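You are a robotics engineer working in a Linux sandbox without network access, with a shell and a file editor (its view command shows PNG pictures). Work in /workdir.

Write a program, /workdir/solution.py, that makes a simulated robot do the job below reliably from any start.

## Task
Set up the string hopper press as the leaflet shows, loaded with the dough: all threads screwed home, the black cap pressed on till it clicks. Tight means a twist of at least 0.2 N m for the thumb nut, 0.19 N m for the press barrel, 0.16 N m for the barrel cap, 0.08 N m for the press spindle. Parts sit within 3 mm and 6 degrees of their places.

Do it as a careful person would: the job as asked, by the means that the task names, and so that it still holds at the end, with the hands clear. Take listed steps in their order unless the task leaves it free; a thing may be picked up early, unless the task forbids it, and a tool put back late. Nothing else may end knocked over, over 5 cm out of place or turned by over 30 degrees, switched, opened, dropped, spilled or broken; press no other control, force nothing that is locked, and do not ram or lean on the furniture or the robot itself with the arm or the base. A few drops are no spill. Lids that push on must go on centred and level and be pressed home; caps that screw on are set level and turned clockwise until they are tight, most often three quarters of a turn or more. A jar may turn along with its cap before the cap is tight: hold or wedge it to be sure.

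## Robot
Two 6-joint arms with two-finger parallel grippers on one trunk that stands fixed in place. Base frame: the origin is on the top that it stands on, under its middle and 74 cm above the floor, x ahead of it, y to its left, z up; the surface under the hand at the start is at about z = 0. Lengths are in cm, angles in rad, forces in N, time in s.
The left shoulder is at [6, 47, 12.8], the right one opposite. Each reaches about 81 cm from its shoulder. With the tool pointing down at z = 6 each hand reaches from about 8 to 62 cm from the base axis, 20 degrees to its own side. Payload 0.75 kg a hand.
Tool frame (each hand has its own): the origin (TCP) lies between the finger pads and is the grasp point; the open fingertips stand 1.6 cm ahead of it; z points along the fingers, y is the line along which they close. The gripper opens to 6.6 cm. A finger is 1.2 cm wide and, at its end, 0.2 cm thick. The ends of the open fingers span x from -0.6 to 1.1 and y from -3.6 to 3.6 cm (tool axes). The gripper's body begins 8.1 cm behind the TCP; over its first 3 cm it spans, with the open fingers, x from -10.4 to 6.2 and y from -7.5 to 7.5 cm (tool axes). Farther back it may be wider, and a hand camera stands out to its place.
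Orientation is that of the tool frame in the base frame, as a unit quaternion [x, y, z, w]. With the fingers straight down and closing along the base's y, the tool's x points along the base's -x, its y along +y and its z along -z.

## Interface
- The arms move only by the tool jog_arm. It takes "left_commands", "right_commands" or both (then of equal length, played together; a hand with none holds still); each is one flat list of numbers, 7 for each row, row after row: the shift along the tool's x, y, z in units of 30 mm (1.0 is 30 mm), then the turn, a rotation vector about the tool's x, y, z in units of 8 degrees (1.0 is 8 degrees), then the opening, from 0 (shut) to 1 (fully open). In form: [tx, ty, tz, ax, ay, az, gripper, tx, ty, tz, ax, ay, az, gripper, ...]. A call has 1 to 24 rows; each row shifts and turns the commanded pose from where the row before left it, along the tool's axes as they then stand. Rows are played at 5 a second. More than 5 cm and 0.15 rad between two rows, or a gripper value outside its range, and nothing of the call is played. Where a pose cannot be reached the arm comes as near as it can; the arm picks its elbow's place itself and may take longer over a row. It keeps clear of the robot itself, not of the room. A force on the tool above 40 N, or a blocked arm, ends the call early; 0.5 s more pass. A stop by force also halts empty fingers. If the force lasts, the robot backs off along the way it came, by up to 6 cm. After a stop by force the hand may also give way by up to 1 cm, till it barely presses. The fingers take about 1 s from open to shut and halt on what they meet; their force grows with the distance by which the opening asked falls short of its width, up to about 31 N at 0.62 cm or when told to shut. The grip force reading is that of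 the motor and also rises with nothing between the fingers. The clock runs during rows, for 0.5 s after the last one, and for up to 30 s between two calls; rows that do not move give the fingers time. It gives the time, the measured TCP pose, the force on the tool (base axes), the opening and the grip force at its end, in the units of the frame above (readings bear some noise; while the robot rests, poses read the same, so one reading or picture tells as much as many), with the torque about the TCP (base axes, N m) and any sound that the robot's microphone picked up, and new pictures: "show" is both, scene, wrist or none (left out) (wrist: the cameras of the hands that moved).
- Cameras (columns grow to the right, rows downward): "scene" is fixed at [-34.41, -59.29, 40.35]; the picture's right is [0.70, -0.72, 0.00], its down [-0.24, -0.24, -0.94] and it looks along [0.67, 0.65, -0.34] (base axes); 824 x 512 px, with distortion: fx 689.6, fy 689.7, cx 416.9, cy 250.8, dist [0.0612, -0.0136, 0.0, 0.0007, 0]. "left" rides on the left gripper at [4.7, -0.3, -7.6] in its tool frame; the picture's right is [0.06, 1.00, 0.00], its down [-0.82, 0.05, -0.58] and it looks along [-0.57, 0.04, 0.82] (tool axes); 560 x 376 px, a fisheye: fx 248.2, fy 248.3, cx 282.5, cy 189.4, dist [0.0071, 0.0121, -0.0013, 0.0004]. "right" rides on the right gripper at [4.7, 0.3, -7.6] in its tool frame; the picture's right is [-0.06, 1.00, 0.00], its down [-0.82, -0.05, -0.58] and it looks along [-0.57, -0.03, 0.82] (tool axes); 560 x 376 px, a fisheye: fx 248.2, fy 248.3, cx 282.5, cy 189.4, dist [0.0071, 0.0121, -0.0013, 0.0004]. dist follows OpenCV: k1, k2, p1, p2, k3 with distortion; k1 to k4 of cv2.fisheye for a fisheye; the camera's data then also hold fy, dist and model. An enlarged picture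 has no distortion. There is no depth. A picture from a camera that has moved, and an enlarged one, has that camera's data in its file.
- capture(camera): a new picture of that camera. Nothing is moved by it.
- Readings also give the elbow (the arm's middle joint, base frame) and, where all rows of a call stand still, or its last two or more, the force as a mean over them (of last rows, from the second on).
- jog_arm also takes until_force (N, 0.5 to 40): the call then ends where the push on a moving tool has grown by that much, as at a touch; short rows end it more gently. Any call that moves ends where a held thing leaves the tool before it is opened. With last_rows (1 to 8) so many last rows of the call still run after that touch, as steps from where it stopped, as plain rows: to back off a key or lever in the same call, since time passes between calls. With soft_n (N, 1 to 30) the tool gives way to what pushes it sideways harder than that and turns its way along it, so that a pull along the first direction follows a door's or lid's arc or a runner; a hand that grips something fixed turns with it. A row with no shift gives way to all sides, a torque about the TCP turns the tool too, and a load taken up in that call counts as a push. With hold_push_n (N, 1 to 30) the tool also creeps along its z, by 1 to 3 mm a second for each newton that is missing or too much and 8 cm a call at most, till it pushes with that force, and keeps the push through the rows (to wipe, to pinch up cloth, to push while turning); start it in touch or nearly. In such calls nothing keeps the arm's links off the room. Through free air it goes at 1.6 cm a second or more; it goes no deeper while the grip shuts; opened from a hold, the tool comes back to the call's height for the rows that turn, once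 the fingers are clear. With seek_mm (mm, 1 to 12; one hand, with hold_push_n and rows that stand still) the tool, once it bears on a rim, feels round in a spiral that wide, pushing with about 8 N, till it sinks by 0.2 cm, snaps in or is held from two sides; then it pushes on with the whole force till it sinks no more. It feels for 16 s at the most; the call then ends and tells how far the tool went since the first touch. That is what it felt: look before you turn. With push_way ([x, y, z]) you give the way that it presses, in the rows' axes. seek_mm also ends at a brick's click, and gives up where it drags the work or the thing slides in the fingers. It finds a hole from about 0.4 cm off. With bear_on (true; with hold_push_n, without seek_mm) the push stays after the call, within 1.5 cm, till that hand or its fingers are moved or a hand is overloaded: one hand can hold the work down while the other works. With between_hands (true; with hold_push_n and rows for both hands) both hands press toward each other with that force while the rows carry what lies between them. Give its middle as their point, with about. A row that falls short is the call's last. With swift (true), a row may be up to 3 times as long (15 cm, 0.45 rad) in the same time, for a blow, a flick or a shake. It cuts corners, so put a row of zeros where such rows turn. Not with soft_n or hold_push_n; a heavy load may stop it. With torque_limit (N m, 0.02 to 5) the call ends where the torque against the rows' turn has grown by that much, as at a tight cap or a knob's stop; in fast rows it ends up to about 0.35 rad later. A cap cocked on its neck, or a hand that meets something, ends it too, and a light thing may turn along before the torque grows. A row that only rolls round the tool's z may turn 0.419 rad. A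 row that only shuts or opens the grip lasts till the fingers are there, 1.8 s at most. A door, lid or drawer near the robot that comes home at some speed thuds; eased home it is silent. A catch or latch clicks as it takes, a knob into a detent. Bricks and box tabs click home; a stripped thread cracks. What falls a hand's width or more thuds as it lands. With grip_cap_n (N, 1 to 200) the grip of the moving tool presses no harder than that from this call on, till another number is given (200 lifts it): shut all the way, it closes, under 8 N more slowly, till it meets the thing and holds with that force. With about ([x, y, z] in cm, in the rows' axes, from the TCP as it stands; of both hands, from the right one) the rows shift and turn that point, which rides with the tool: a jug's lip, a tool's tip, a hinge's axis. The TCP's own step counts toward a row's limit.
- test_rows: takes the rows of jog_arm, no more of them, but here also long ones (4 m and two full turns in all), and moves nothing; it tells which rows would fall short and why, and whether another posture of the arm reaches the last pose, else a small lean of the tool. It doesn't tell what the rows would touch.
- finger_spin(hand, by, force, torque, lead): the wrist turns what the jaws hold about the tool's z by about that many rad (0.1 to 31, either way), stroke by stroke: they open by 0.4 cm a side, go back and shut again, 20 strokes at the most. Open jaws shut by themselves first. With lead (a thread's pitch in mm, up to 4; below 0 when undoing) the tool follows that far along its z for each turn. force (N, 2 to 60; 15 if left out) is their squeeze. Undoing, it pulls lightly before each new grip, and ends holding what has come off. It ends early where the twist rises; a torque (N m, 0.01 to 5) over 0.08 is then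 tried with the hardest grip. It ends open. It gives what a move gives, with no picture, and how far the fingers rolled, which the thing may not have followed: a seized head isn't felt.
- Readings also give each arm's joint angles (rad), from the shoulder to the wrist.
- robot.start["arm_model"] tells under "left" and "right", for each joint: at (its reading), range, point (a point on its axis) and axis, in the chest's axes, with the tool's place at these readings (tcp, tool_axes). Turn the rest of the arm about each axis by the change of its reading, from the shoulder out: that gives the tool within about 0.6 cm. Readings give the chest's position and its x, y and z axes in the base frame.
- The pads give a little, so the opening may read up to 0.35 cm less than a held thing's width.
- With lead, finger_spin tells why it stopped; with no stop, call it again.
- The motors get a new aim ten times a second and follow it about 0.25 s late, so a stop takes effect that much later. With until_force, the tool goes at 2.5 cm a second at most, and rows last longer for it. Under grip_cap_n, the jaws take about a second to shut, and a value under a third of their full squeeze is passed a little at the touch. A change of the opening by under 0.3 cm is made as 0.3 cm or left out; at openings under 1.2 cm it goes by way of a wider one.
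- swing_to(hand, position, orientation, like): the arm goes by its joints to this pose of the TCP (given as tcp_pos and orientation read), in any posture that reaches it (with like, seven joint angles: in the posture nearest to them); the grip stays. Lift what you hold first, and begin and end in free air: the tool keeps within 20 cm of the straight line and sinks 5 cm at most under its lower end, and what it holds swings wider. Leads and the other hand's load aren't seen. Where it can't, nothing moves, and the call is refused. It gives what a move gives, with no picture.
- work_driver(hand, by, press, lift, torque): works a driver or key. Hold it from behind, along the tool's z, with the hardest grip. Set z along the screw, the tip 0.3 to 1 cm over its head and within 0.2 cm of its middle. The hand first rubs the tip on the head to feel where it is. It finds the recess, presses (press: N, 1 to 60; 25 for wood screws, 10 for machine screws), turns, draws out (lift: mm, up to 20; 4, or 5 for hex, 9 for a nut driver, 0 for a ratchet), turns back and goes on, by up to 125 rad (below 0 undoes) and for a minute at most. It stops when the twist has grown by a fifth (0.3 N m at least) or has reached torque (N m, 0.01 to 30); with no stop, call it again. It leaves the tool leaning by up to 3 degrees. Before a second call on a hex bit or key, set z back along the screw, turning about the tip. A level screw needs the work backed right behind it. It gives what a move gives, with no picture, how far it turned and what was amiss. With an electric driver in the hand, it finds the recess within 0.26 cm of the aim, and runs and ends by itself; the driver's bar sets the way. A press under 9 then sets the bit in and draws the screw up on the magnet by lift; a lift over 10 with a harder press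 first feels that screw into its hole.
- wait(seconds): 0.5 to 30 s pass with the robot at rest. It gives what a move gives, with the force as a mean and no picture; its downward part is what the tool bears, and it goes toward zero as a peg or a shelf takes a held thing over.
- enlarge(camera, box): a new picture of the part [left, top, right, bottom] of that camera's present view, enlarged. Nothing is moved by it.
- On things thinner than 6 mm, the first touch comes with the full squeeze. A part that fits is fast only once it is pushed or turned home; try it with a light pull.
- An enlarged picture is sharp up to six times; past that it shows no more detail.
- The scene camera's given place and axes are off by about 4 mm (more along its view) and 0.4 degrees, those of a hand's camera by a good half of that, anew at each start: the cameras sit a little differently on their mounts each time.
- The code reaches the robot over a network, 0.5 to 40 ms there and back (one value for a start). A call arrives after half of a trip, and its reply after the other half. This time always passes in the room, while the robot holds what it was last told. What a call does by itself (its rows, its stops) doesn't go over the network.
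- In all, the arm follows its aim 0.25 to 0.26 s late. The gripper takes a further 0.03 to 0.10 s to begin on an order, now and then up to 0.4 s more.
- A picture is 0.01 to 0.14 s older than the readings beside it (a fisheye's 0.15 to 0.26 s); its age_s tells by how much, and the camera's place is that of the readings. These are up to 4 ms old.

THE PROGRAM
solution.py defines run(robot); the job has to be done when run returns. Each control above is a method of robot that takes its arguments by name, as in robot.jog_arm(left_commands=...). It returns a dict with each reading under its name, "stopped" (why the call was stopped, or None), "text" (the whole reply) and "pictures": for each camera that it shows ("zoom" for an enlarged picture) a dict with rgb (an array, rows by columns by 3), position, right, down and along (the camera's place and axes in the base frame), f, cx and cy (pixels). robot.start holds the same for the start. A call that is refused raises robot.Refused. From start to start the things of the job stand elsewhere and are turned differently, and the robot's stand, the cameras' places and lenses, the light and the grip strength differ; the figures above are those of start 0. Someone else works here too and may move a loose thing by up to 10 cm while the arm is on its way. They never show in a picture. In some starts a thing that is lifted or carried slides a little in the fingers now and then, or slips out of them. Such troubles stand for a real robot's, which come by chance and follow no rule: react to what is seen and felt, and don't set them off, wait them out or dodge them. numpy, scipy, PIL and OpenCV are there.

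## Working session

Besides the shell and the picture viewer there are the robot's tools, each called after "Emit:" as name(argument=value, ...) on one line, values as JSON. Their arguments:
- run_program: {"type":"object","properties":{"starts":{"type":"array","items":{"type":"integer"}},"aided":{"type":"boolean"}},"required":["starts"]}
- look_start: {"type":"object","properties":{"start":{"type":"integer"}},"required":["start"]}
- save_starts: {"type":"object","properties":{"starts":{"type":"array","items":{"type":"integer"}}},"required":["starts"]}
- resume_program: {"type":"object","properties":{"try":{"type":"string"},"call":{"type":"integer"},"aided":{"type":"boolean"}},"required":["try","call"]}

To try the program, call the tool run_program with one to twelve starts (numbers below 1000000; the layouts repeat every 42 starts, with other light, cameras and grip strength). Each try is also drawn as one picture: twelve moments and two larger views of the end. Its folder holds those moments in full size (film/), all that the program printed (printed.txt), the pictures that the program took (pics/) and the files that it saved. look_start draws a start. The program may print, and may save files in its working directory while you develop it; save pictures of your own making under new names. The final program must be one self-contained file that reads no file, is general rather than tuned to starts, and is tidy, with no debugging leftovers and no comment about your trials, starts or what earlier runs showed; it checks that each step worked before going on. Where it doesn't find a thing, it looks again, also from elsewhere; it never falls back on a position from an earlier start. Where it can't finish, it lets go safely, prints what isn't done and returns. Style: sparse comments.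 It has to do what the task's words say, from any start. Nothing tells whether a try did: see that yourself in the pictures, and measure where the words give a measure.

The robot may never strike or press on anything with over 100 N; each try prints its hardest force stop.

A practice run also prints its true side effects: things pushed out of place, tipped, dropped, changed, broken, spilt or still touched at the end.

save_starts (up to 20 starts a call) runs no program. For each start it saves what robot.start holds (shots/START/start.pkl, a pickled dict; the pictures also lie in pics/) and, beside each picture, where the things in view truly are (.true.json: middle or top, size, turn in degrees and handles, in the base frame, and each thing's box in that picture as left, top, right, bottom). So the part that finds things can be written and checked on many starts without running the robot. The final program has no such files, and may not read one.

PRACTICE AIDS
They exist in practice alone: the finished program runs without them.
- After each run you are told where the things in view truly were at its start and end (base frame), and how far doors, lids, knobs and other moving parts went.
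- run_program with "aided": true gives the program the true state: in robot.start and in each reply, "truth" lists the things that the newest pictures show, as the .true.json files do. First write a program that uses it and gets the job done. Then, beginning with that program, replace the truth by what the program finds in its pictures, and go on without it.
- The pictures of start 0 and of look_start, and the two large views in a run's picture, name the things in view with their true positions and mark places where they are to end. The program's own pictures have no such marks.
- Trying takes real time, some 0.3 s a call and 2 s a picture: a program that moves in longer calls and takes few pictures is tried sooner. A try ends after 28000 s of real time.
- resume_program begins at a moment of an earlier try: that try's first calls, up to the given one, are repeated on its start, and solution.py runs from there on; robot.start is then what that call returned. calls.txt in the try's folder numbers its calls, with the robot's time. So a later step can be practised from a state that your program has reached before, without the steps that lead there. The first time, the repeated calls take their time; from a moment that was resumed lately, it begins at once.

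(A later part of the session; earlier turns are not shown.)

```bash
cd /workdir && cat src/d_view.py src/e_arm.py
```

```text
# ---------------------------------------------------------------- pictures

class View:
    """One picture; `pose` is the camera's frame in the base frame."""

    def __init__(self, picture):
        self.rgb = picture["rgb"]
        self.pose = frame(orthonormal(np.array([picture[k] for k in ("right", "down", "along")]).T),
                          picture["position"])
        self.f = np.array([picture["f"], picture.get("fy", picture["f"])])
        self.centre = np.array([picture["cx"], picture["cy"]])
        self.fisheye = np.array(picture["dist"][:4]) if picture.get("model") == "fisheye" else None
        self.size = np.array(self.rgb.shape[1::-1])
        self.free = np.ones(self.rgb.shape[:2], np.uint8)
        self.tensors = {}

    def bulge(self, angle):
        return 1 + np.polyval(np.r_[self.fisheye[::-1], 0], angle ** 2)

    def pixels(self, points):
        """Points in the camera's axes to pixels."""
        if self.fisheye is None:
            return points[..., :2] / np.maximum(points[..., 2:], 1e-3) * self.f + self.centre
        r = norm(points[..., :2], axis=-1, keepdims=True) + 1e-9
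        angle = np.arctan2(r, points[..., 2:])
        return points[..., :2] / r * angle * self.bulge(angle) * self.f + self.centre

    def rays(self, pixels):
        flat = (np.asarray(pixels, float) - self.centre) / self.f
        if self.fisheye is None:
            return unit(np.concatenate([flat, np.ones_like(flat[..., :1])], -1))
        angle = r = norm(flat, axis=-1, keepdims=True) + 1e-9
        for _ in range(6):
            angle = r / self.bulge(angle)
        return np.concatenate([flat / r * np.sin(angle), np.cos(angle)], -1)

    def project(self, points):
        return self.pixels(carry(inverse(self.pose), points))

    def ground(self, pixels, z):
        rays, eye = self.rays(pixels) @ self.pose[:3, :3].T, self.pose[:3, 3]
        return eye + rays * ((z - eye[2]) / np.minimum(rays[..., 2], -1e-3))[..., None]

    def shows(self, pixels, border=3):
        inside = ((pixels > border) & (pixels < self.size - 1 - border)).all(-1)
        u = np.clip(pixels, 0, self.size - 1).astype(int)
        return inside & (self.free[u[..., 1], u[..., 0]] > 0)

    def tensor(self, blur=1.0):
        """Colour structure tensor (xx, xy, yy) in units of the picture's usual grain."""
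        if blur not in self.tensors:
            r, g, b = cv2.split(cv2.GaussianBlur(np.log(self.rgb.astype(np.float32) + 14), (0, 0), blur))
            light = cv2.merge([(r + g + b) / 3, (r - b) * 0.8, (r + b) * 0.6 - g * 1.2])
            gx, gy = (cv2.Sobel(light, cv2.CV_32F, *d, scale=blur / 8) for d in ((1, 0), (0, 1)))
            J = cv2.merge([cv2.transform(m, np.ones((1, 3))) for m in (gx * gx, gx * gy, gy * gy)])
            usual = np.median((J[::4, ::4, 0] + J[::4, ::4, 2])[self.rgb[::4, ::4].max(2) > 40], overwrite_input=True)
            self.tensors[blur] = J / np.float32(np.clip(np.nan_to_num(usual) * 9, 0.012 ** 2, 0.03 ** 2))
        return self.tensors[blur]

    def tint(self, colour, blur):
        if (colour, blur) not in self.tensors:
            r, g, b = cv2.split(cv2.GaussianBlur(np.log(self.rgb.astype(np.float32) + 14), (0, 0), blur))
            self.tensors[colour, blur] = {
                "brass": lambda: g - b + 1.5 * np.maximum(g - 5.2, 0), "steel": lambda: b - r, "red": lambda: r - g,
                "white": lambda: b, "black": lambda: -r}[colour]()
        return self.tensors[colour, blur]

    def responses(self, blur, spread):
        """Edge strength across each of eight directions, thickened by `spread` pixels."""
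        if (blur, spread) not in self.tensors:
            J, maps = self.tensor(blur), []
            for a in np.arange(8) * np.pi / 8:
                c, s = np.cos(2 * a), np.sin(2 * a)
                lead = np.maximum(cv2.transform(J, np.array([[1.25 * c - 0.25, 2.5 * s, -1.25 * c - 0.25]])), 0)
                m = cv2.dilate(lead / (lead + 1), np.ones((spread, spread), np.uint8))
                m = cv2.GaussianBlur(m, (0, 0), spread / 3)
                maps.append(np.where(self.free > 0, m - 0.6 * cv2.blur(m, (8 * spread, 8 * spread)), 0))
            self.tensors[blur, spread] = np.array(maps, np.float32)
        return self.tensors[blur, spread]


def outline(view, shape, pose, spacing, others=None):
    """Visible edges of a shape: points, pixels, outward normals, and the colour inside its contour."""
    local = inverse(pose) @ view.pose
    eye = local[:3, 3]
    p, t, colour, tag = shape.edges(eye, spacing * norm(eye - shape.middle) / view.f[0])
    back = inverse(local)
    pixels = view.pixels(carry(back, p))
    along = view.pixels(carry(back, p + 0.01 * t)) - pixels
    points = carry(pose, p)
    keep = view.shows(pixels)
    if others is not None and keep.any():
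        behind = others.first_hit(view.pose[:3, 3], points - view.pose[:3, 3])
        keep &= behind > 0.995
        colour = np.where(np.isinf(behind), colour, 0)
    return points[keep], pixels[keep], unit(along[keep, ::-1] * [-1, 1]), colour[keep], tag[keep]


def peaks(view, pixels, normals, colour, reach, blur):
    """Edge peaks along each normal: their offsets in pixels and their strengths from 0 to 1."""
    steps = np.arange(-reach, reach + 0.1, 0.5 * blur)
    at = (pixels[:, None] + steps[:, None] * normals[:, None]).astype(np.float32)
    J = cv2.remap(view.tensor(blur), at, None, cv2.INTER_LINEAR)
    nx, ny = normals[:, :1], normals[:, 1:]
    across = J[..., 0] * nx * nx + 2 * J[..., 1] * nx * ny + J[..., 2] * ny * ny
    lead = np.maximum(across - 5 * (J[..., 0] + J[..., 2] - across), 0)[:, 1:-1]
    e = np.sqrt(np.maximum(across, 0))
    a, b, c = e[:, :-2], e[:, 1:-1], e[:, 2:]
    top = (b > a) & (b >= c) & view.shows(at[:, 1:-1], 1)
    offsets = steps[1:-1] + 0.25 * blur * np.where(top, (a - c) / np.minimum(a - 2 * b + c, -1e-9), 0)
    strength = np.where(top, lead / (lead + 1), 0)
    for k in set(colour) - {0}:
        tint = cv2.remap(view.tint(COLOURS[k], blur), at[colour == k], None, cv2.INTER_LINEAR)
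        strength[colour == k] *= np.clip(0.3 + 12 * (tint[:, :-2] - tint[:, 2:]), 0.05, 1)
    best = np.argsort(-strength * np.exp(-0.5 * (offsets / reach) ** 2), 1)[:, :5]
    return np.take_along_axis(offsets, best, 1), np.take_along_axis(strength, best, 1)


def sensitivity(view, points, normals, about):
    """How far each edge point moves along its normal for a shift and a turn about a point."""
    local = carry(inverse(view.pose), points)
    here = view.pixels(local)
    push = np.stack([((view.pixels(local + 1e-3 * axis) - here) * normals).sum(1) for axis in (X, Y, Z)], 1)
    push = push @ view.pose[:3, :3].T * 1e3
    return np.c_[push, cross(points - about, push)]


class Fit:
    def __init__(self, pose, score=0.0, count=0, information=None):
        self.pose, self.score, self.count = pose, score, count
        self.information = np.zeros((6, 6)) if information is None else information


def belief(pose, place, angle, axes=None):
    """Information matrix for a frame known to within `place` cm and `angle` rad along its own axes."""
    R = pose[:3, :3] if axes is None else axes
    information = np.zeros((6, 6))
    information[:3, :3] = R @ np.diag(np.ones(3) / np.square(place)) @ R.T
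    information[3:, 3:] = R @ np.diag(np.ones(3) / np.square(angle)) @ R.T
    return information


def refine(views, shape, pose, prior, slack=6.0, others=None, anchor=None, spacing=5.0, finest=0.9):
    """Pulls a shape's edges onto those of the pictures, from `slack` pixels off."""
    anchor = pose if anchor is None else anchor
    sigma, result = max(slack, finest), Fit(pose)
    for last in range(2):
        while True:
            blur = 2.0 if sigma > 4.5 else 1.0
            found = []
            for view in views:
                points, pixels, normals, colour, _ = outline(view, shape, pose, spacing, others)
                if len(points):
                    found.append((sensitivity(view, points, normals, pose[:3, 3]),
                                  *peaks(view, pixels, normals, colour, 2.5 * sigma + 2, blur)))
            if sum(len(f[0]) for f in found) < 12:
                return Fit(pose)
            J, offsets, strength = [np.concatenate(column) for column in zip(*found)]
            step, off = np.zeros(6), difference(pose, anchor)
            trust = min(0.25, 60 / len(J)) / sigma ** 2
            for _ in range(6):
                miss = offsets - (J @ step)[:, None]
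                like = strength * np.exp(-0.5 * (miss / sigma) ** 2)
                share = like / (like.sum(1, keepdims=True) + 0.25)
                information = (J.T * share.sum(1)) @ J * trust
                step += np.linalg.solve(information + prior, J.T @ (share * miss).sum(1) * trust - prior @ (off + step))
            pose = stepped(pose, step)
            result = Fit(pose, float(like.max(1).mean()), len(J), information)
            if sigma <= finest:
                break
            sigma = max(finest, sigma * 0.6)
    return result


def search(view, shape, poses, reach, others=None, stride=3, keep=3):
    """Slides each guess over the picture by up to `reach` pixels and returns the best ones."""
    maps = view.responses(1.0 if stride < 4 else 2.0, stride + 1 - stride % 2 + 2)
    pad = int(reach) + stride
    padded = np.pad(maps, ((0, 0), (pad, pad), (pad, pad)))
    width, area = padded.shape[2], padded[0].size
    steps = np.arange(-(int(reach) // stride), int(reach) // stride + 1) * stride
    du, dv = (g.ravel() for g in np.meshgrid(steps, steps))
    found = []
    for pose in poses:
        _, pixels, normals, colour, _ = outline(view, shape, pose, 7.0, others)
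        if len(pixels) < 12:
            continue
        if len(pixels) > 240:
            some = np.linspace(0, len(pixels) - 1, 240).astype(int)
            pixels, normals = pixels[some], normals[some]
        way = np.round(np.arctan2(normals[:, 1], normals[:, 0]) / (np.pi / 8)).astype(int) % 8
        u, v = np.round(pixels + pad).astype(int).T
        score = padded.take((way * area + v * width + u)[:, None] + dv * width + du).mean(0)
        score -= 0.04 * (du ** 2 + dv ** 2) / max(reach, 1) ** 2
        k, middle = score.argmax(), pixels.mean(0)
        slide = view.pose @ frame(swing(view.rays(middle), view.rays(middle + [du[k], dv[k]]))) @ inverse(view.pose)
        found.append((Fit(slide @ pose, float(score[k]), len(pixels)), pose))
    return sorted(found, key=lambda f: -f[0].score)[:keep]


def match(views, shape, guesses, place, angle, others=None, axes=None, keep=3):
    """The best fit of a shape that lies about `place` cm and `angle` rad from one of the guesses."""
    view, best = views[-1], Fit(guesses[0])
    scale = view.f[0] / norm(carry(guesses[0], shape.middle) - view.pose[:3, 3])
    reach = min(2.5 * np.max(place) * scale + 3, 150)
    stride = 2 if reach < 20 else 3 if reach < 45 else 5
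    for start, guess in search(view, shape, guesses, reach, others, stride, keep):
        fit = refine(views, shape, start.pose, belief(guess, place, angle, axes), stride + 2.5, others, guess)
        best = max(best, fit, key=lambda f: f.score)
    return best


# ---------------------------------------------------------------- arms

class Trouble(Exception):
    """A step went wrong and may be tried again."""


UPPER_ARM, FOREARM, HAND, CROOK, WIDEST = 30.585, 29.97, 19.97, 0.1958, 6.6
LOWEST = np.array([-3.0, -1.75, 0.36, -2.2, 0.2, -3.0])
HIGHEST = np.array([3.0, 1.17, 3.0, 2.2, 2.16, 3.0])
LEVERS = np.array([45.0, 45, 35, 20, 20, 8])


def about_y(angle):
    return Rotation.from_rotvec(np.multiply.outer(angle, Y)).as_matrix()


def about_z(angle):
    return Rotation.from_rotvec(np.multiply.outer(angle, Z)).as_matrix()


class Arm:
    """One arm. Joints are as the motors read them; poses are where the tool truly is."""

    def __init__(self, robot, hand, arms):
        self.robot, self.hand, self.arms = robot, hand, arms
        self.side = 1 if hand == "left" else -1
        self.signs = np.array([-self.side, 1, 1, -self.side, 1, -self.side])
        self.shoulder = np.add(robot.start["arm_model"][hand]["point"][1], robot.start["chest position"])
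        self.faults = np.zeros(FAULTS.shape)
        self.read(robot.start)
        self.mount = inverse(self.bare(self.q)[0]) @ View(robot.start["pictures"][hand]).pose
        self.lens = View(robot.start["pictures"][hand])
        self.aim, self.drift, self.synced = self.q.copy(), np.zeros(6), False
        self.opening = self.gap / WIDEST
        self.load = None

    def read(self, reply):
        key = self.hand + "_"
        if key + "joint angles" not in reply:
            return
        q = np.delete(reply[key + "joint angles"], 2) * self.signs
        J = self.jacobian(q)[:3]
        miss = reply[key + "tcp_pos"] - self.bare(q)[0][:3, 3]
        self.q = q + J.T @ np.linalg.solve(J @ J.T + 1500 * np.eye(3), miss)
        self.gap, self.squeeze = reply[key + "finger_gap"], reply[key + "finger_force"]
        self.force = np.array(reply.get(key + "mean force", reply[key + "ft_force"]))
        self.twist = np.array(reply[key + "torque"])

    def bare(self, q):
        """Tool frames, elbows and wrists for ideal joints."""
        q = np.asarray(q, float)
        swivel = about_z(q[..., 0])
        elbow = self.shoulder + UPPER_ARM * (swivel @ about_y(q[..., 1] + CROOK))[..., 2]
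        R = swivel @ about_y(q[..., 1] + q[..., 2])
        wrist = elbow + FOREARM * R[..., 2]
        R = R @ about_z(q[..., 3]) @ about_y(q[..., 4]) @ about_z(q[..., 5])
        M = np.zeros(q.shape[:-1] + (4, 4))
        M[..., :3, :3], M[..., :3, 3], M[..., 3, 3] = R, wrist + HAND * R[..., 2], 1
        return M, elbow, wrist

    def true_joints(self, q, faults=None):
        return q + fault_terms(np.asarray(q, float)) @ (self.faults if faults is None else faults)

    def tool(self, q=None):
        return self.bare(self.true_joints(self.q if q is None else q))[0]

    def jacobian(self, q):
        M = self.bare(q + 1e-5 * np.eye(7, 6, -1))[0]
        w = (M[1:, :3, :3] @ M[0, :3, :3].T)[:, [2, 0, 1], [1, 2, 0]]
        return np.c_[M[1:, :3, 3] - M[0, :3, 3], w].T * 1e5

    def solve(self, M):
        """Joints for true tool poses, and whether they lie within the arm's range."""
        M = np.asarray(M)
        w = M[..., :3, 3] - HAND * M[..., :3, 2] - self.shoulder
        swivel = np.arctan2(w[..., 1], w[..., 0])
        bend = np.arccos(np.clip(((w ** 2).sum(-1) - UPPER_ARM ** 2 - FOREARM ** 2) / (2 * UPPER_ARM * FOREARM), -1, 1))
        upper = (np.arctan2(norm(w[..., :2], axis=-1), w[..., 2])
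                 - np.arctan2(FOREARM * np.sin(bend), UPPER_ARM + FOREARM * np.cos(bend)))
        R = np.swapaxes(about_z(swivel) @ about_y(upper + bend), -1, -2) @ M[..., :3, :3]
        ideal = np.stack([swivel, upper - CROOK, bend + CROOK, np.arctan2(R[..., 1, 2], R[..., 0, 2]),
                          np.arccos(np.clip(R[..., 2, 2], -1, 1)), np.arctan2(R[..., 2, 1], -R[..., 2, 0])], -1)
        q = ideal
        for _ in range(3):
            q = q + ideal - self.true_joints(q)
        return q, ((q > LOWEST) & (q < HIGHEST)).all(-1) & (bend > 0.05)

    def call(self, name, **arguments):
        try:
            reply = getattr(self.robot, name)(**arguments)
        except self.robot.Refused as refusal:
            raise Trouble(f"{name} was refused: {refusal}") from None
        for arm in self.arms:
            arm.read(reply)
        return reply

    def lose_aim(self):
        self.aim, self.drift, self.synced = self.q.copy(), np.zeros(6), False

    def sync(self):
        """In free air: names the present pose as the commanded one, so that it is known again."""
        if not self.synced:
            aim = self.q + self.play(self.q).mean(0)
            M = self.bare(aim)[0]
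            self.call("swing_to", hand=self.hand, position=M[:3, 3].tolist(),
                      orientation=Rotation.from_matrix(M[:3, :3]).as_quat().tolist(),
                      like=np.insert(aim * self.signs, 2, 0).tolist())
            self.aim, self.drift, self.synced = aim, np.zeros(6), True

    def play(self, q):
        """By how much the aim has to lead each joint before it slides down and before it slides up."""
        reach = UPPER_ARM * np.sin(q[1] + CROOK) + FOREARM * np.sin(q[1] + q[2])
        return 1e-3 * np.array([[-3, -8 - 0.72 * reach, -14, -3.5, -5, -4], [3, 0, 0, 3.5, 5, 4]])

    def send(self, aims, **options):
        """Plays joint aims as rows, one each fifth of a second."""
        reply = None
        while len(aims):
            rows, here, last = [], self.bare(self.aim)[0], self.aim
            while len(aims) and len(rows) < 24:
                for share in 0.7 ** np.arange(12):
                    aim = last + share * (aims[0] - last)
                    step = inverse(here) @ self.bare(aim)[0]
                    if norm(step[:3, 3]) < 4.8 and norm(turn_vector(step)) < 0.147:
                        break
                aims = aims[1:] if share == 1 else aims
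                rows.append([*(step[:3, 3] / 3), *(turn_vector(step) / (8 * DEG)), self.opening])
                here, last = here @ step, aim
            reply = self.call("jog_arm", **{self.hand + "_commands": np.ravel(rows).tolist()}, **options)
            self.aim = last
            if reply["stopped"] or "as far as the arm can" in reply["text"]:
                self.lose_aim()
                raise Trouble(f"the {self.hand} arm was stopped: {reply['stopped'] or 'out of reach'}")
        return reply

    def follow(self, path, speed=3.0, **options):
        """Moves through joint waypoints at up to `speed` cm a row, leading each joint by its friction."""
        points = [self.q]
        for q in path:
            points += list(np.linspace(points[-1], q, 2 + int(abs(q - points[-1]).max() / 0.03))[1:])
        points = np.array(points)
        M = self.bare(points)[0]
        turns = Rotation.from_matrix(np.swapaxes(M[1:, :3, :3], 1, 2) @ M[:-1, :3, :3]).magnitude()
        cost = np.r_[0, np.cumsum(np.maximum(norm(np.diff(M[:, :3, 3], axis=0), axis=1) / speed, turns / 0.135) + 1e-9)]
        count = int(cost[-1] + 1)
        pace = np.r_[0.3, 0.7, np.ones(count - 2), 0.7, 0.3] if count > 2 else np.ones(count)
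        marks = np.cumsum(pace) / pace.sum() * cost[-1]
        aims, lead, before = [], self.aim - self.q, self.q
        for q in np.stack([np.interp(marks, cost, joint) for joint in points.T], 1):
            low, high = self.play(q) + self.drift
            lead = np.where(q - before > 3e-4, high, np.where(q - before < -3e-4, low, np.clip(lead, low, high)))
            aims.append(q + lead)
            before = q
        return self.send(aims + aims[-1:], **options)

    def line(self, goal, speed=1.5, **options):
        start = self.tool()
        step = difference(goal, start)
        shares = np.linspace(0, 1, 2 + int(norm(step[:3]) / 1.5 + norm(step[3:]) / 0.15))[1:]
        path, reached = self.solve([stepped(start, share * step) for share in shares])
        if not reached[-1] or abs(np.diff(np.r_[[self.q], path], axis=0)).max() > 1.0:
            raise Trouble("a straight move leaves the arm's range")
        return self.follow(path, speed, **options)

    def rest(self, rows=1):
        """Takes the strain off the joints, so that they stop creeping."""
        return self.send([self.q + self.play(self.q).mean(0) + self.drift] * rows)

    def settle(self, goal, point=(0, 0, 0), across=0.05, along=0.1, angle=0.01, tries=10, way=Z):
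        """Nudges a few joints at a time until a point of the tool is at its goal."""
        stalls, edge = np.zeros(6), np.zeros(6)
        subsets = np.indices((2,) * 6).reshape(6, -1).T[1:]
        W = np.diag([1 / across] * 3 + [1 / angle] * 3)
        W[:3, :3] += np.outer(way, way) * (1 / along - 1 / across)
        for attempt in range(tries + 1):
            here = self.tool()
            miss = W @ difference(goal @ frame(p=point), here @ frame(p=point))
            if norm(miss) < 1.25 or attempt == tries:
                return norm(miss) < 2.5
            J = self.jacobian(self.q)
            J[:3] += cross(J[3:].T, here[:3, :3] @ point).T
            A = (W @ J) * subsets[:, None, :]
            At = np.swapaxes(A, 1, 2)
            steps = np.linalg.solve(At @ A + 300 * np.eye(6), (At @ miss)[..., None])
            scatter = (A ** 2).sum((1, 2)) * 0.0007 ** 2
            want = steps[np.argmin((((A @ steps)[..., 0] - miss) ** 2).sum(1) + scatter), :, 0]
            low, high = self.play(self.q) + self.drift
            middle, width, ways, before = (low + high) / 2, (high - low) / 2, np.sign(want), self.q
            lead = np.where(ways == edge, self.aim - before + ways * stalls * 0.12 * width,
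                            middle + ways * width * np.where(abs(want) > 0.006, 0.9, 0.65))
            lead = np.clip(np.where(ways == 0, middle, lead), middle - 4 * width, middle + 4 * width)
            self.send([before + want + lead] * 2)
            slid = (self.q - before) * ways > 0.001
            self.drift += np.where(slid, 0.2 * (self.aim - self.q - middle - ways * width), 0)
            stalls, edge = np.where(slid | (ways != edge), 0, stalls) + (~slid), ways

    def grip(self, gap, force=None, rows=1):
        self.opening = float(np.clip(gap / WIDEST, 0, 1))
        return self.send([self.aim] * rows, **({} if force is None else {"grip_cap_n": force}))

    def picture(self, points=None, margin=8, smallest=70):
        """A fisheye picture, or an enlarged one of the box round some points."""
        if points is None:
            view = View(self.call("capture", camera=self.hand)["pictures"][self.hand])
        else:
            self.lens.pose = self.tool() @ self.mount
            pixels = np.clip(self.lens.project(points), 0, self.lens.size)
            half = np.clip(np.ptp(pixels, axis=0).max() / 2 + margin, smallest / 2, 150)
            middle = np.clip((pixels.min(0) + pixels.max(0)) / 2, half, self.lens.size - half)
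            box = np.r_[middle - half, middle + half].round().astype(int).tolist()
            view = View(self.call("enlarge", camera=self.hand, box=box)["pictures"]["zoom"])
        return self.masked(view, self.q, self.gap)

    def masked(self, view, q, gap):
        """Gives a view its true pose and marks what the fingers and the rim of the lens hide."""
        view.pose, view.q, view.gap, view.arm = self.tool(q) @ self.mount, q, gap, self
        hidden = np.zeros_like(view.free)
        for side in (-1, 1):
            for corners in FINGER_COVER:
                line = np.concatenate(np.linspace(corners, np.roll(corners, -1, 0), 8, axis=1))
                pixels = view.pixels(carry(inverse(self.mount), (line + (0, gap / 2, 0)) * (1, side, 1)))
                cv2.fillPoly(hidden, [np.clip(pixels, -2e4, 2e4).round().astype(np.int32)], 1)
        if view.fisheye is not None:
            rows, columns = np.indices(hidden.shape)
            hidden[np.hypot(columns - view.centre[0], rows - view.centre[1]) > 1.09 * view.f[0]] = 1
        view.free = 1 - cv2.dilate(hidden, np.ones((5, 5), np.uint8))
        return view

    def sight_fingers(self):
        """Finds the camera's true place on the hand from the outlines of the open fingers."""
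        self.grip(WIDEST, rows=2)
        lines, views = finger_lines(self.gap), [self.picture()]
        for side in (-1, 1):
            corners = np.array([(1, 0, 1.6), (2, 1.0, -2.5), (-0.6, -0.7, -1)]) + (0, self.gap / 2, 0)
            views.append(self.picture(carry(self.tool(), corners * (1, side, 1)), 14))
        for view in views:
            view.pose, view.free = self.mount, np.ones_like(view.free)
        wide = views[0]
        points, _, normals, _, _ = outline(wide, lines, np.eye(4), 5.0)
        shifts = np.mgrid[-0.9:0.91:0.06, -0.9:0.91:0.06, -1.4:1.41:0.2].reshape(3, -1).T
        pixels = wide.pixels(carry(inverse(self.mount), points) + shifts[:, None])
        light = cv2.GaussianBlur(np.log(wide.rgb[..., 0] + np.float32(14)), (0, 0), 1.0)
        inside, outside = (cv2.remap(light, (pixels + k * normals).astype(np.float32), None, cv2.INTER_LINEAR)
                           for k in (-2, 2))
        guess = frame(p=self.mount[:3, :3] @ shifts[np.clip(outside - inside, -0.2, 0.5).mean(1).argmax()])
        fit = refine(views[1:], lines, guess, belief(guess, 0.5, 0.003), 7.0, spacing=8.0)
        if fit.score > 0.5:
            self.mount = inverse(fit.pose) @ self.mount
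        return fit.score > 0.5


FINGER_COVER = [np.array(corners) for corners in (
    [(1.0, 0, 1.5), (1.0, 0.2, 1.5), (2.2, 2.7, -4.2), (2.9, 3.3, -5.2), (0, 5.5, -9.5), (-3.2, 2, -9),
     (-2.7, 0.62, -5.4), (0, 0, 1.5)],
    [(1.0, 0, 1.5), (2.9, 0.5, -4.6), (3.5, 0.7, -5.4), (3.5, 3.0, -5.4), (2, 4.5, -9), (1, 0.5, -9), (-2.7, 0.62, -5.4)])]


def finger_lines(gap):
    edges = (([(1.0, 0.188, 1.5), (2.153, 2.638, -4.2)], (1, 1, 0.3)), ([(0, 0, 1.5), (-2.378, 0.664, -5)], -Y),
             ([(1.0, 0, 1.5), (0, 0, 1.5)], Z - Y))
    return Shape(*[Wire(np.add(ends, (0, gap / 2, 0)) * (1, side, 1), np.multiply(out, (1, side, 1)))
                   for ends, out in edges for side in (-1, 1)], colour="black")


FAULTS = np.array([0.02, 0.02, 0.02, 0.05, 0.03, 0.05, 0.015, 0.012, 0.015, 0.008])


def fault_terms(q):
    """How each fault of the arm shows in each joint: six offsets, then the sag of four joints."""
    upper, fore = q[..., 1] + CROOK, q[..., 1] + q[..., 2]
    sf, cf, s3, c3, s4, c4 = (f(a) for a in (fore, q[..., 3], q[..., 4]) for f in (np.sin, np.cos))
    hand = cf * c3 * s4 + sf * c4
    terms = np.zeros(q.shape[:-1] + (6, 10))
    terms[..., :6] = np.eye(6)
    terms[..., 1, 6], terms[..., 2, 7] = np.sin(upper) + 0.7 * sf + 0.2 * hand - 1, sf + 0.3 * hand - 1
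    terms[..., 3, 8], terms[..., 4, 9] = -sf * s3 * s4, sf * c3 * c4 + cf * s4
    return terms


class Sightings:
    """Views of the base, from which the faults of both arms are worked out."""

    def __init__(self, arms):
        self.arms, self.seen, self.places = arms, [], []

    def add(self, view, fit, anew=False):
        if anew or not self.places:
            self.places.append(np.r_[fit.pose[:2, 3], np.arctan2(fit.pose[1, 0], fit.pose[0, 0])])
        spread = np.linalg.inv(fit.information + 1e-3 * np.eye(6)) + np.diag([0.06 ** 2] * 3 + [0.003 ** 2] * 3)
        self.seen.append((self.arms.index(view.arm), len(self.places) - 1, view.q, inverse(view.pose) @ fit.pose,
                          np.linalg.cholesky(np.linalg.inv(spread)).T))

    def solve(self):
        """Returns where the base stands."""
        size = len(FAULTS)
        x = np.concatenate([arm.faults for arm in self.arms] + self.places)
        prior = np.r_[1 / FAULTS, 1 / FAULTS, np.full(len(x) - 2 * size, 1e-3)] ** 2
        for _ in range(4):
            H, g = np.diag(prior), -prior * x * (np.arange(len(x)) < 2 * size)
            for k, epoch, q, relative, weight in self.seen:
                arm, own, place = self.arms[k], slice(k * size, (k + 1) * size), 2 * size + 3 * epoch
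                joints = arm.true_joints(q, x[own])
                tool = arm.bare(joints)[0]
                seen = tool @ arm.mount @ relative
                miss = weight @ difference(shift(*x[place:place + 2]) @ spin(x[place + 2]), seen)
                slope, J = np.zeros((6, len(x))), arm.jacobian(joints)
                J[:3] += cross(J[3:].T, seen[:3, 3] - tool[:3, 3]).T
                slope[:, own], slope[[0, 1, 5], place + np.arange(3)] = J @ fault_terms(q), -1
                slope, trust = weight @ slope, 1 / (1 + miss @ miss / 30)
                H, g = H + trust * slope.T @ slope, g + trust * slope.T @ miss
            x = x + np.linalg.solve(H, g)
        for k, arm in enumerate(self.arms):
            arm.faults = x[k * size:(k + 1) * size]
        self.places = list(x[2 * size:].reshape(-1, 3))
        return shift(*x[-3:-1]) @ spin(x[-1])
```

```bash
cd /workdir && cat src/f_room.py src/g_sight.py src/h_hands.py
```

```text
# ---------------------------------------------------------------- keeping clear

def finger_balls():
    balls, back = [], 0.12
    while back < 9:
        r = min(0.12 + 0.19 * back, 1.25)
        low, high = max(min(-0.6, -0.36 * back), -2.9) + 0.8 * r, min(1.0 + 0.32 * back, 3.4) - 0.8 * r
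        for x in np.linspace(low, high, 2 + int((high - low) / max(0.35, 1.3 * r))):
            balls.append((x, r + min(0.1 * back, 0.7), 1.6 - back, r))
        back += max(0.3, 1.1 * r)
    return np.array(balls)


FINGER = finger_balls()
HAND_BALLS = np.array([(x, y, -10.0, 2.0) for x in (-1.2, 1.2) for y in (-6, -3, 0, 3, 6)]
                      + [(5.2, 0, -8.0, 1.4), (-5.0, 0, -13.5, 2.2), (0, 0, -13.5, 3.0), (0, 0, -17, 3.2), (0, 0, -20.5, 3.6)]
                      + [(x, y, z, 2.0) for x, z in ((-9.6, -11.8), (-7.6, -13)) for y in (-1, 1)])


def hand_balls(gap):
    fingers = FINGER + (0, gap / 2, 0, 0)
    return np.r_[fingers, fingers * (1, -1, 1, 1), HAND_BALLS]


def surface_balls(shape, spacing=0.8):
    """Points spread over a shape, as balls of no size."""
    points = np.concatenate([shape.edges(shape.middle + 40 * unit(way), spacing)[0]
                             for way in ((1, 0.1, 0.5), (-1, 0.1, -0.5), (0.1, 1, -0.5), (0.1, -1, 0.5))])
    points = points[np.unique(np.round(points / spacing * 1.5), axis=0, return_index=True)[1]]
    return np.c_[points, np.zeros(len(points))]


BOARDS = [Block((20.5, y, 0), (50.5, y + 27, 0.9)) for y in (20.4, -34.6)]
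BATTENS = [Block((42.7, y - 0.4, 0.9), (49.3, y + 0.4, 1.9)) for y in (32.5, 42.5)]
STAND = Block((42.8, -31.2, 0.9), (47.2, -26.8, 3.3))
FURNITURE = Shape(*BOARDS, *BATTENS, STAND, Block((-60, 67.9, 0), (90, 90, 99)), Block((72, -90, 0), (90, 90, 99)),
                  (Block((0, -22.3, 0), (12, 22.3, 29)), shift(53.8, 6.4) @ spin(35 * DEG, Y)))
POLE = Shape(Lathe([(0, 0), (5.6, 0), (5.6, 5), (4.2, 5), (4.2, 11), (0, 11)]),
             (Lathe([(0, 0), (2.6, 0), (2.6, 70), (0, 70)]), shift(z=9) @ spin(-15 * DEG, Y)))
ARM_FOOT = Shape(Lathe([(0, 0), (11, 0), (11, 2.2), (7.5, 2.2), (7.5, 8), (6, 16), (0, 16)]))


class Thing:
    """A part: loose at `pose`, in a hand at `in_hand`, or on the base at `seat`."""

    def __init__(self, name, kind, pose):
        self.name, self.kind, self.pose, self.shape = name, kind, pose, SHAPES[kind]
        self.in_hand = self.seat = None

    def solid(self):
        return self.shape.placed(self.pose)

    def middle(self):
        return carry(self.pose, self.shape.middle)


class Room:
    """All that the arms must keep clear of."""

    def __init__(self, arms):
        self.arms, self.things, self.anchor, self.base = arms, {}, np.eye(4), None
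        self.trunk = POLE + Shape(*[piece for arm in arms
                                    for piece in ARM_FOOT.placed(frame(p=arm.shoulder * (1, 1, 0))).pieces])

    def set_base(self, pose):
        self.base = pose
        for thing in self.things.values():
            if thing.seat is not None:
                thing.pose = pose @ thing.seat

    def loose(self, skip=()):
        pieces = [piece for thing in self.things.values() if thing not in skip and thing.pose is not None
                  for piece in thing.solid().pieces]
        if self.base is not None and "base" not in skip:
            pieces += (BASE + PLATE_SOLID).placed(self.base).pieces
        return pieces

    def solids(self, skip=()):
        return Shape(*self.trunk.pieces, *FURNITURE.placed(self.anchor).pieces, *self.loose(skip))

    def link_balls(self, arm, q):
        _, elbow, wrist = arm.bare(arm.true_joints(q))
        balls = [(arm.shoulder + s * (elbow - arm.shoulder), 5.0) for s in (0.5, 0.67, 0.84, 1)]
        balls += [(elbow + s * (wrist - elbow), 3.8) for s in (0.17, 0.34, 0.5, 0.67, 0.84)]
        return np.stack([np.c_[centre, np.full(len(q), r)] for centre, r in balls], 1)

    def clearance(self, arm, q, balls, solids, most=2.5, links=True):
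        """How far the hand (and the arm) stays from everything, for each set of joints."""
        q = np.atleast_2d(q)
        M = arm.tool(q)
        placed = np.einsum("nij,bj->nbi", M[:, :3, :3], balls[:, :3]) + M[:, None, :3, 3]
        placed = np.concatenate([placed, np.broadcast_to(balls[:, 3:], placed.shape[:2] + (1,))], 2)
        if links:
            placed = np.concatenate([placed, self.link_balls(arm, q)], 1)
        flat = placed.reshape(-1, 4)
        room = np.minimum(solids.distance(flat[:, :3], flat[:, 3] + most), flat[:, 2]) - flat[:, 3]
        room = room.reshape(len(q), -1).min(1)
        for other in self.arms:
            if other is not arm and links:
                M = other.tool()
                theirs = np.r_[self.link_balls(other, other.q[None])[0],
                               [(*carry(M, (x, 0, z)), r) for x, z, r in ((0, -3, 6), (-2, -11, 10), (0, -19, 4))]]
                big = placed[:, placed[0, :, 3] > 1.2][:, :, None]
                room = np.minimum(room, (norm(big[..., :3] - theirs[:, :3], axis=3) - big[..., 3] - theirs[:, 3]).min((1, 2)))
        return room

    def body(self, arm, gap=None):
        balls = hand_balls(arm.gap if gap is None else gap)
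        if arm.load:
            own = surface_balls(arm.load.shape)
            balls = np.r_[balls, np.c_[carry(arm.load.in_hand, own[:, :3]), own[:, 3]]]
        return balls

    def route(self, arm, goal, margin=1.5):
        """Joint waypoints to a goal that keep a margin from everything."""
        balls, solids = self.body(arm), self.solids()
        ends = np.array([arm.q, goal])
        tight = np.minimum(self.clearance(arm, ends, balls, solids), margin) - 0.15

        def span(a, b):
            return norm((a - b) * LEVERS, axis=-1)

        def free(a, b):
            q = np.linspace(a, b, 2 + int(span(a, b) / 1.5))
            need = np.minimum(margin, np.minimum(*[t + 0.12 * span(q, end) for t, end in zip(tight, ends)]))
            return all((self.clearance(arm, q[k::3], balls, solids) >= need[k::3]).all() for k in range(min(3, len(q))))

        def raised(q):
            M = arm.tool(q)
            lifts = [moved(M, height * way) for height in (3, 6, 10, 15, 21) for way in (Z, unit(Z - M[:3, 2]))]
            solved, reached = arm.solve(lifts)
            bent = [q - np.array([0, a, b, 0, c, 0]) for a, b, c in
                    ((0.12, 0, 0), (0.3, 0, 0), (0.5, 0, 0), (0.3, -0.3, 0), (0.5, -0.4, 0), (0, 0.3, -0.3), (0, 0.6, -0.6))]
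            return [q] + [w for w in [*solved[reached], *bent] if (w > LOWEST).all() and (w < HIGHEST).all()]

        if free(arm.q, goal):
            return [goal]
        outs, ins, known = raised(arm.q), raised(goal), {}
        middle = np.array([0, 0.05, 1.35, 0, 1.74, 0]) + (arm.q + goal) / 2 * (1, 0, 0, 0, 0, 1)
        ways = [[a, b] for a in outs for b in ins] + [[a, middle, b] for a in outs for b in ins]
        for way in sorted(ways, key=lambda w: sum(map(span, [arm.q] + w, w + [goal]))):
            legs = list(zip([arm.q] + way, way + [goal]))
            for a, b in [legs[0], legs[-1]] + legs[1:-1]:
                key = a.tobytes() + b.tobytes()
                if key not in known:
                    known[key] = free(a, b)
                if not known[key]:
                    break
            else:
                return way + [goal]
        raise Trouble("no free way for the arm")

    def travel(self, arm, goal, speed=3.0):
        arm.sync()
        arm.follow(self.route(arm, goal), speed)


def strain(q):
    """A cost that grows toward the limits of the joints and for a stretched or folded arm."""
    room = np.minimum(q - LOWEST, HIGHEST - q)
    return (np.maximum(1 - room / (0.2, 0.2, 0.55, 0.5, 0.25, 0.25), 0) ** 2).sum(-1) * 3 + 0.3 * q[..., 3] ** 2


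def downward(roll, lean=0.0, toward=0.0):
    """Tool axes: the camera on the side `roll`, the fingers leaning out toward `toward`."""
    return turn(cross(heading(toward), Z) * lean) @ np.array([heading(roll), cross(-Z, heading(roll)), -Z]).T


def vantage(room, arm, target, at=(1.0, 0, 9.0), leans=(0, 20, 40), liking=None, margin=2.0):
    """Joints that bring a point to the place `at` of the tool frame."""
    out = np.arctan2(*(target - arm.shoulder)[1::-1])
    axes = np.array([downward(roll, lean * DEG, toward) for roll in np.arange(16) * np.pi / 8 for lean in leans
                     for toward in (out + np.arange(8) * np.pi / 4 if lean else [0])])
    M = np.array([frame(R, target - R @ at) for R in axes])
    q, reached = arm.solve(M)
    cost = strain(q) + 2 * np.arccos(np.clip(-axes[:, 2, 2], -1, 1)) + norm((q - arm.q) * LEVERS, axis=1) / 60
    cost = cost + (liking(M) if liking else 0)
    order = [k for k in np.argsort(cost) if reached[k]]
    balls, solids = room.body(arm), room.solids()
    for first in range(0, len(order), 16):
        some = q[order[first:first + 16]]
        clear = room.clearance(arm, some, balls, solids, margin + 0.1) >= margin
        if clear.any():
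            return some[clear.argmax()]
    return None


# ---------------------------------------------------------------- looking at things

def around(point, radius):
    return point + radius * np.r_[np.eye(3), -np.eye(3)]


def tilt(pose):
    return angle_between(pose[:3, 2], Z)


def righted(pose, about=(0, 0, 0)):
    """The same pose with its axis straight up."""
    R = swing(pose[:3, 2], Z) @ pose[:3, :3]
    return frame(R, carry(pose, about) - R @ about)


def turned(pose, vector, about):
    pivot = frame(p=carry(pose, about))
    return pivot @ frame(turn(vector)) @ inverse(pivot) @ pose


class Eyes:
    def __init__(self, room):
        self.room, self.sightings = room, Sightings(room.arms)

    def cover(self, view, skip=()):
        """Whatever may hide something else from this view."""
        pieces = list(PLATE_SOLID.placed(self.room.base).pieces) if "base" in skip else []
        pieces += self.room.loose(skip)
        for arm in self.room.arms:
            if arm.load and arm.load not in skip:
                pieces += arm.load.shape.placed(arm.tool() @ arm.load.in_hand).pieces
        return Shape(*pieces) if pieces else None

    def close_up(self, arm, shape, pose, margin=1.2):
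        return arm.picture(around(carry(pose, shape.middle), max(4.0, 0.9 * shape.radius + margin)))

    def station(self, arm, place=0.5, skip=()):
        """Finds the base, with all that sits on it, in a new wide picture."""
        room, view = self.room, arm.picture()
        seated = [thing for thing in room.things.values() if thing.seat is not None and thing not in skip]
        shape = Shape(*BASE.pieces, *[piece for thing in seated for piece in thing.shape.placed(thing.seat).pieces])
        level = righted(room.base)
        level[2, 3] = 0
        fit = match([view], shape, [level], (place, place, 0.3), (0.01, 0.01, 0.02 + 0.03 * place),
                    self.cover(view, ["base"] + seated))
        note("station", arm, fit, room.base)
        if fit.score < 0.35 or fit.count < 40:
            raise Trouble("the base is not where it was")
        room.set_base(fit.pose)
        return view, fit

    def loose_thing(self, arm, thing, place=0.6, angle=0.06):
        """Measures a thing from where the hand is."""
        view = self.close_up(arm, thing.shape, thing.pose, 2 * place)
        folds = FOLDS.get(thing.kind)
        turns = np.arange(0, 2 * np.pi / folds, 0.2) if folds and thing.kind != "bridge" else [0]
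        others = self.cover(view, [thing])
        fit = match([view], thing.shape, [thing.pose @ spin(wrap(a, 2 * np.pi / (folds or 1))) for a in turns],
                    place, (angle, angle, 0.1), others)
        if tilt(fit.pose) < 4 * DEG:
            level = righted(fit.pose, thing.shape.middle)
            fit = refine([view], thing.shape, level, belief(level, place, (0.005, 0.005, 0.1)), 3.0, others)
        note(thing.name, arm, fit, thing.pose, view, thing.shape)
        if fit.score < 0.3:
            raise Trouble(f"the {thing.name} is not where it was")
        thing.pose = fit.pose
        return fit

    def seated_thing(self, arm, thing, place=0.12, angle=(0.01, 0.01, 0.03)):
        """Measures how a thing sits on the base, which has just been found from the same place."""
        view = self.close_up(arm, thing.shape, thing.pose)
        fit = match([view], thing.shape, [thing.pose], place, angle, self.cover(view, [thing]))
        note(thing.name, arm, fit, thing.pose, view, thing.shape)
        return fit

    def held_thing(self, arm, place=0.2, angle=0.04):
        """Measures how the load sits between the fingers."""
        thing, tool = arm.load, arm.tool()
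        guess = tool @ thing.in_hand
        view = self.close_up(arm, thing.shape, guess)
        pivot = frame(p=carry(inverse(thing.in_hand), (0, 0, 0.8)))
        shape = thing.shape.placed(inverse(pivot))
        fit = match([view], shape, [guess @ pivot], (place, 0.08, place), (0.025, angle, 0.05), axes=tool[:3, :3])
        note("held " + thing.name, arm, fit, guess @ pivot, view, shape)
        if fit.score < 0.25:
            raise Trouble(f"the {thing.name} is not seen in the hand")
        thing.in_hand = inverse(tool) @ fit.pose @ inverse(pivot)
        return fit

    def outlook(self, arm, pose, points):
        """A free pose near this one from which the camera sees most of these points."""
        room = self.room
        lens = arm.masked(arm.lens, arm.q, arm.gap)
        held = arm.load.shape.placed(inverse(arm.mount) @ arm.load.in_hand) if arm.load else None
        flat = unit(cross(pose[:3, 1], Z))
        flat, across = flat * np.sign(flat @ pose[:3, 0]), cross(Z, flat)
        shifts = np.array([up * Z - back * flat + side * across for up in (0, 2, 4) for back in (0, 2, 3.5, 5, 6.5)
                           for side in (0, -3, 3, -6, 6)])
        poses = np.array([moved(pose, by) for by in shifts])
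        q, reached = arm.solve(poses)
        worth = []
        for M in poses:
            local = carry(inverse(M @ arm.mount), points)
            seen = lens.shows(lens.pixels(local), 8)
            worth.append((seen & (held.first_hit(np.zeros(3), local) > 1) if held else seen).mean())
        order = [k for k in np.argsort(0.04 * norm(shifts, axis=1) + 0.03 * strain(q) - worth) if reached[k]]
        balls, solids = room.body(arm), room.solids()
        for k in order:
            if room.clearance(arm, q[k], balls, solids)[0] > 0.7:
                return q[k]
        raise Trouble("no free place to look from")


# ---------------------------------------------------------------- taking and setting down

# height of the grip on the part, its width there, how far the fingertips reach past it, and the squeeze
GRIPS = {
    "star disc": (0.7, 4.0, 0.35, 15), "ribbon disc": (0.7, 4.0, 0.35, 15), "noodle disc": (0.7, 4.0, 0.35, 15),
    "steel disc": (0.75, 4.0, 0.3, 15), "saucer": (1.6, 0.1, 0.4, 25), "bridge": (0.24, 5.58, 0.6, 31),
    "nut": (1.2, 2.75, 0.55, 20), "dough": (3.2, 3.4, 1.0, 4), "barrel": (7.5, 4.8, 0.9, 31),
    "piston": (2.3, 1.38, 0.5, 20), "cap": (2.5, 2.57, 0.6, 25), "spindle": (5.07, 2.76, 0.6, 25),
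    "wheel": (1.2, 2.61, 0.4, 25), "black cap": (0.8, 2.0, 0.45, 20),
}
TIPS = 1.55
FLIP = np.diag([-1.0, 1, -1, 1])


def grasps(kind, leans):
    """Tool frames in a part's own frame, and how far each leans from its axis."""
    height, _, past, _ = GRIPS[kind]
    rolls = (0, np.pi) if kind == "bridge" else np.arange(24) * np.pi / 12
    place = shift(0, 4.44, height) @ spin(-15 * DEG, X) if kind == "saucer" else shift(z=height)
    found = [(spin(roll) @ place @ spin(lean * DEG, Y) @ FLIP @ spin(half) @ shift(z=past - TIPS), abs(lean))
             for lean in leans for roll in rolls for half in (0, np.pi)[:1 + (kind == "saucer")]]
    return np.array([f[0] for f in found]), np.array([f[1] for f in found])


def likenesses(kind):
    """The turns that leave a part looking the same."""
    folds = FOLDS[kind] if kind in FOLDS and kind != "spindle" else 24
    return np.array([spin(2 * np.pi * k / folds) for k in range(folds)])


def approach_gap(kind):
    return min(GRIPS[kind][1] + 1.3, WIDEST)


class Hands:
    def __init__(self, room, eyes):
        self.room, self.eyes = room, eyes

    def costs(self, arm, poses, lift):
        """Joints and strain for tool poses that also have to be reached from `lift` cm above."""
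        q, reached = arm.solve(poses)
        above = poses.copy()
        above[..., 2, 3] += lift
        high, also = arm.solve(above)
        good = reached & also & (abs(high - q).max(-1) < 0.8)
        return q, np.where(good, np.maximum(strain(q), strain(high)), np.inf)

    def room_for(self, arm, pose, kind, solids, links=True):
        """How clear the open hand stays on its way in to a pose."""
        q, reached = arm.solve([pose @ shift(z=-back) for back in (0, 1.2, 3.5)])
        return self.room.clearance(arm, q, hand_balls(approach_gap(kind)), solids, 1.0, links).min() if reached.all() else -1

    def plan(self, thing, goals, arms, leans, lift, liking=None):
        """The best arm and grasp for taking a thing from where it lies to one of the goals."""
        frames, slants = grasps(thing.kind, leans)
        goals = (np.asarray(goals)[:, None] @ likenesses(thing.kind)).reshape(-1, 4, 4)
        options = []
        for arm in arms:
            taking = self.costs(arm, thing.pose @ frames, 3.0)[1] + slants / 15
            taking = taking + (liking(arm, thing.pose @ frames) if liking else 0)
            for k in np.flatnonzero(np.isfinite(taking)):
                setting = self.costs(arm, goals @ frames[k], lift)[1]
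                if np.isfinite(setting).any():
                    options.append((taking[k] + setting.min(), arm, frames[k], setting))
        here, there = self.room.solids(), self.room.solids([thing])
        best = None
        for cost, arm, grasp, setting in sorted(options, key=lambda option: option[0]):
            if best and cost > best[0]:
                break
            space = min(self.room_for(arm, thing.pose @ grasp, thing.kind, there),
                        self.room_for(arm, thing.pose @ grasp, thing.kind, thing.solid(), False) + 0.3)
            if space < 0.05:
                continue
            for k in np.argsort(setting)[:12]:
                if np.isfinite(setting[k]) and self.room_for(arm, goals[k] @ grasp, thing.kind, there) > -0.1:
                    cost += setting[k] - setting.min() + 4 * max(0.6 - space, 0)
                    if not best or cost < best[0]:
                        best = cost, arm, grasp, goals[k]
                    break
        return best

    def take(self, arm, thing, grasp):
        """Measures the thing from just above it, closes the fingers on it and lifts it."""
        room, (_, width, _, force) = self.room, GRIPS[thing.kind]
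        arm.grip(max(approach_gap(thing.kind), 4.5))
        for _ in range(3):
            before = thing.pose
            room.travel(arm, arm.solve(thing.pose @ grasp @ shift(z=-3.5))[0])
            arm.rest()
            self.eyes.loose_thing(arm, thing)
            if norm(difference(thing.pose @ grasp, before @ grasp)[:3]) < 1.0:
                break
        goal = thing.pose @ grasp
        arm.opening = approach_gap(thing.kind) / WIDEST
        arm.line(goal @ shift(z=-1.6))
        arm.settle(goal @ shift(z=-1.6), (0, 0, 1), 0.15, 0.4, 0.03, 4, goal[:3, 2])
        arm.line(goal @ shift(z=-0.15), 0.5)
        arm.settle(goal, (0, 0, 1), 0.1, 0.07, 0.02, 8, goal[:3, 2])
        arm.rest()
        thing.in_hand = inverse(arm.tool()) @ thing.pose
        arm.grip(0, force, 2)
        note("grip", arm, goal)
        if abs(arm.gap - width) > 0.5:
            raise Trouble(f"the fingers missed the {thing.name}")
        thing.in_hand[1, 3] -= carry(thing.in_hand @ grasp, (0, 0, 1))[1]
        arm.load, thing.pose, thing.seat = thing, None, None
        arm.line(moved(arm.tool(), 3.0 * Z), 1.0)
        arm.rest()
        self.eyes.held_thing(arm)

    def placing(self, arm, goal, lift):
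        """Of all the poses in which the load looks as at the goal, the one the arm manages best."""
        thing, solids = arm.load, self.room.solids()
        goals = goal @ likenesses(thing.kind)
        q, cost = self.costs(arm, goals @ inverse(thing.in_hand), lift)
        cost = cost + norm((q - arm.q) * LEVERS, axis=1) / 100
        space = np.array([self.room_for(arm, pose @ inverse(thing.in_hand), thing.kind, solids) if np.isfinite(c) else -1
                          for pose, c in zip(goals, cost)])
        if space.max() < -0.25:
            raise Trouble(f"the {thing.name} cannot be set down as it is held")
        return likenesses(thing.kind)[np.argmin(np.where(space < -0.25, np.inf, cost - 4 * np.minimum(space, 0.6)))]

    def lower(self, arm, goal, heights):
        """Brings the load down over its goal, lining it up at each of the heights."""
        back, foot = inverse(arm.load.in_hand), arm.load.in_hand[:3, 3]
        for height in heights:
            last = height == heights[-1]
            arm.line(moved(goal, height * Z) @ back, 0.8)
            arm.settle(moved(goal, height * Z) @ back, foot, 0.04 if last else 0.08, 0.15, 0.012, 10 if last else 5)

    def height_over(self, arm, goal):
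        return (arm.tool() @ arm.load.in_hand)[2, 3] - goal[2, 3]

    def sink(self, arm, goal, slack=0.15):
        """Presses the load lightly into its place, stirring it where it sticks."""
        back = inverse(arm.load.in_hand)
        for press, stir in ((0.3, 0), (1.0, 0), (1.2, 0.15), (1.5, 0.35)):
            path = [moved(goal, stir * heading(a) * (a < 7) - press * Z) @ back for a in np.arange(10 if stir else 1) * 0.8]
            arm.follow(arm.solve(path)[0], 0.25)
            note("sink", arm, goal @ back, press)
            if self.height_over(arm, goal) < slack:
                break
        arm.rest()
        return self.height_over(arm, goal) < slack

    def let_go(self, arm, back=3.5):
        thing = arm.load
        thing.pose, arm.load = arm.tool() @ thing.in_hand, None
        arm.grip(approach_gap(thing.kind), rows=2)
        arm.line(arm.tool() @ shift(z=-back), 0.8)

    def set_down(self, arm, goal):
        goal = goal @ self.placing(arm, goal, 3.0)
        self.room.travel(arm, arm.solve(moved(goal, 3.0 * Z) @ inverse(arm.load.in_hand))[0])
        arm.rest()
        self.eyes.held_thing(arm)
        self.lower(arm, goal, [0.8])
        self.sink(arm, goal, 0.4)
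        thing = arm.load
        self.let_go(arm)
        thing.pose = frame(goal[:3, :3], np.r_[thing.pose[:2, 3], goal[2, 3]])

    def screw(self, arm, torque, pitch, force=20):
        """Turns the load clockwise until it is tight."""
        for _ in range(4):
            reply = arm.call("finger_spin", hand=arm.hand, by=31, force=force, torque=torque, lead=pitch)
            arm.lose_aim()
            arm.opening = arm.gap / WIDEST
            note("spin", arm, reply)
            break
```

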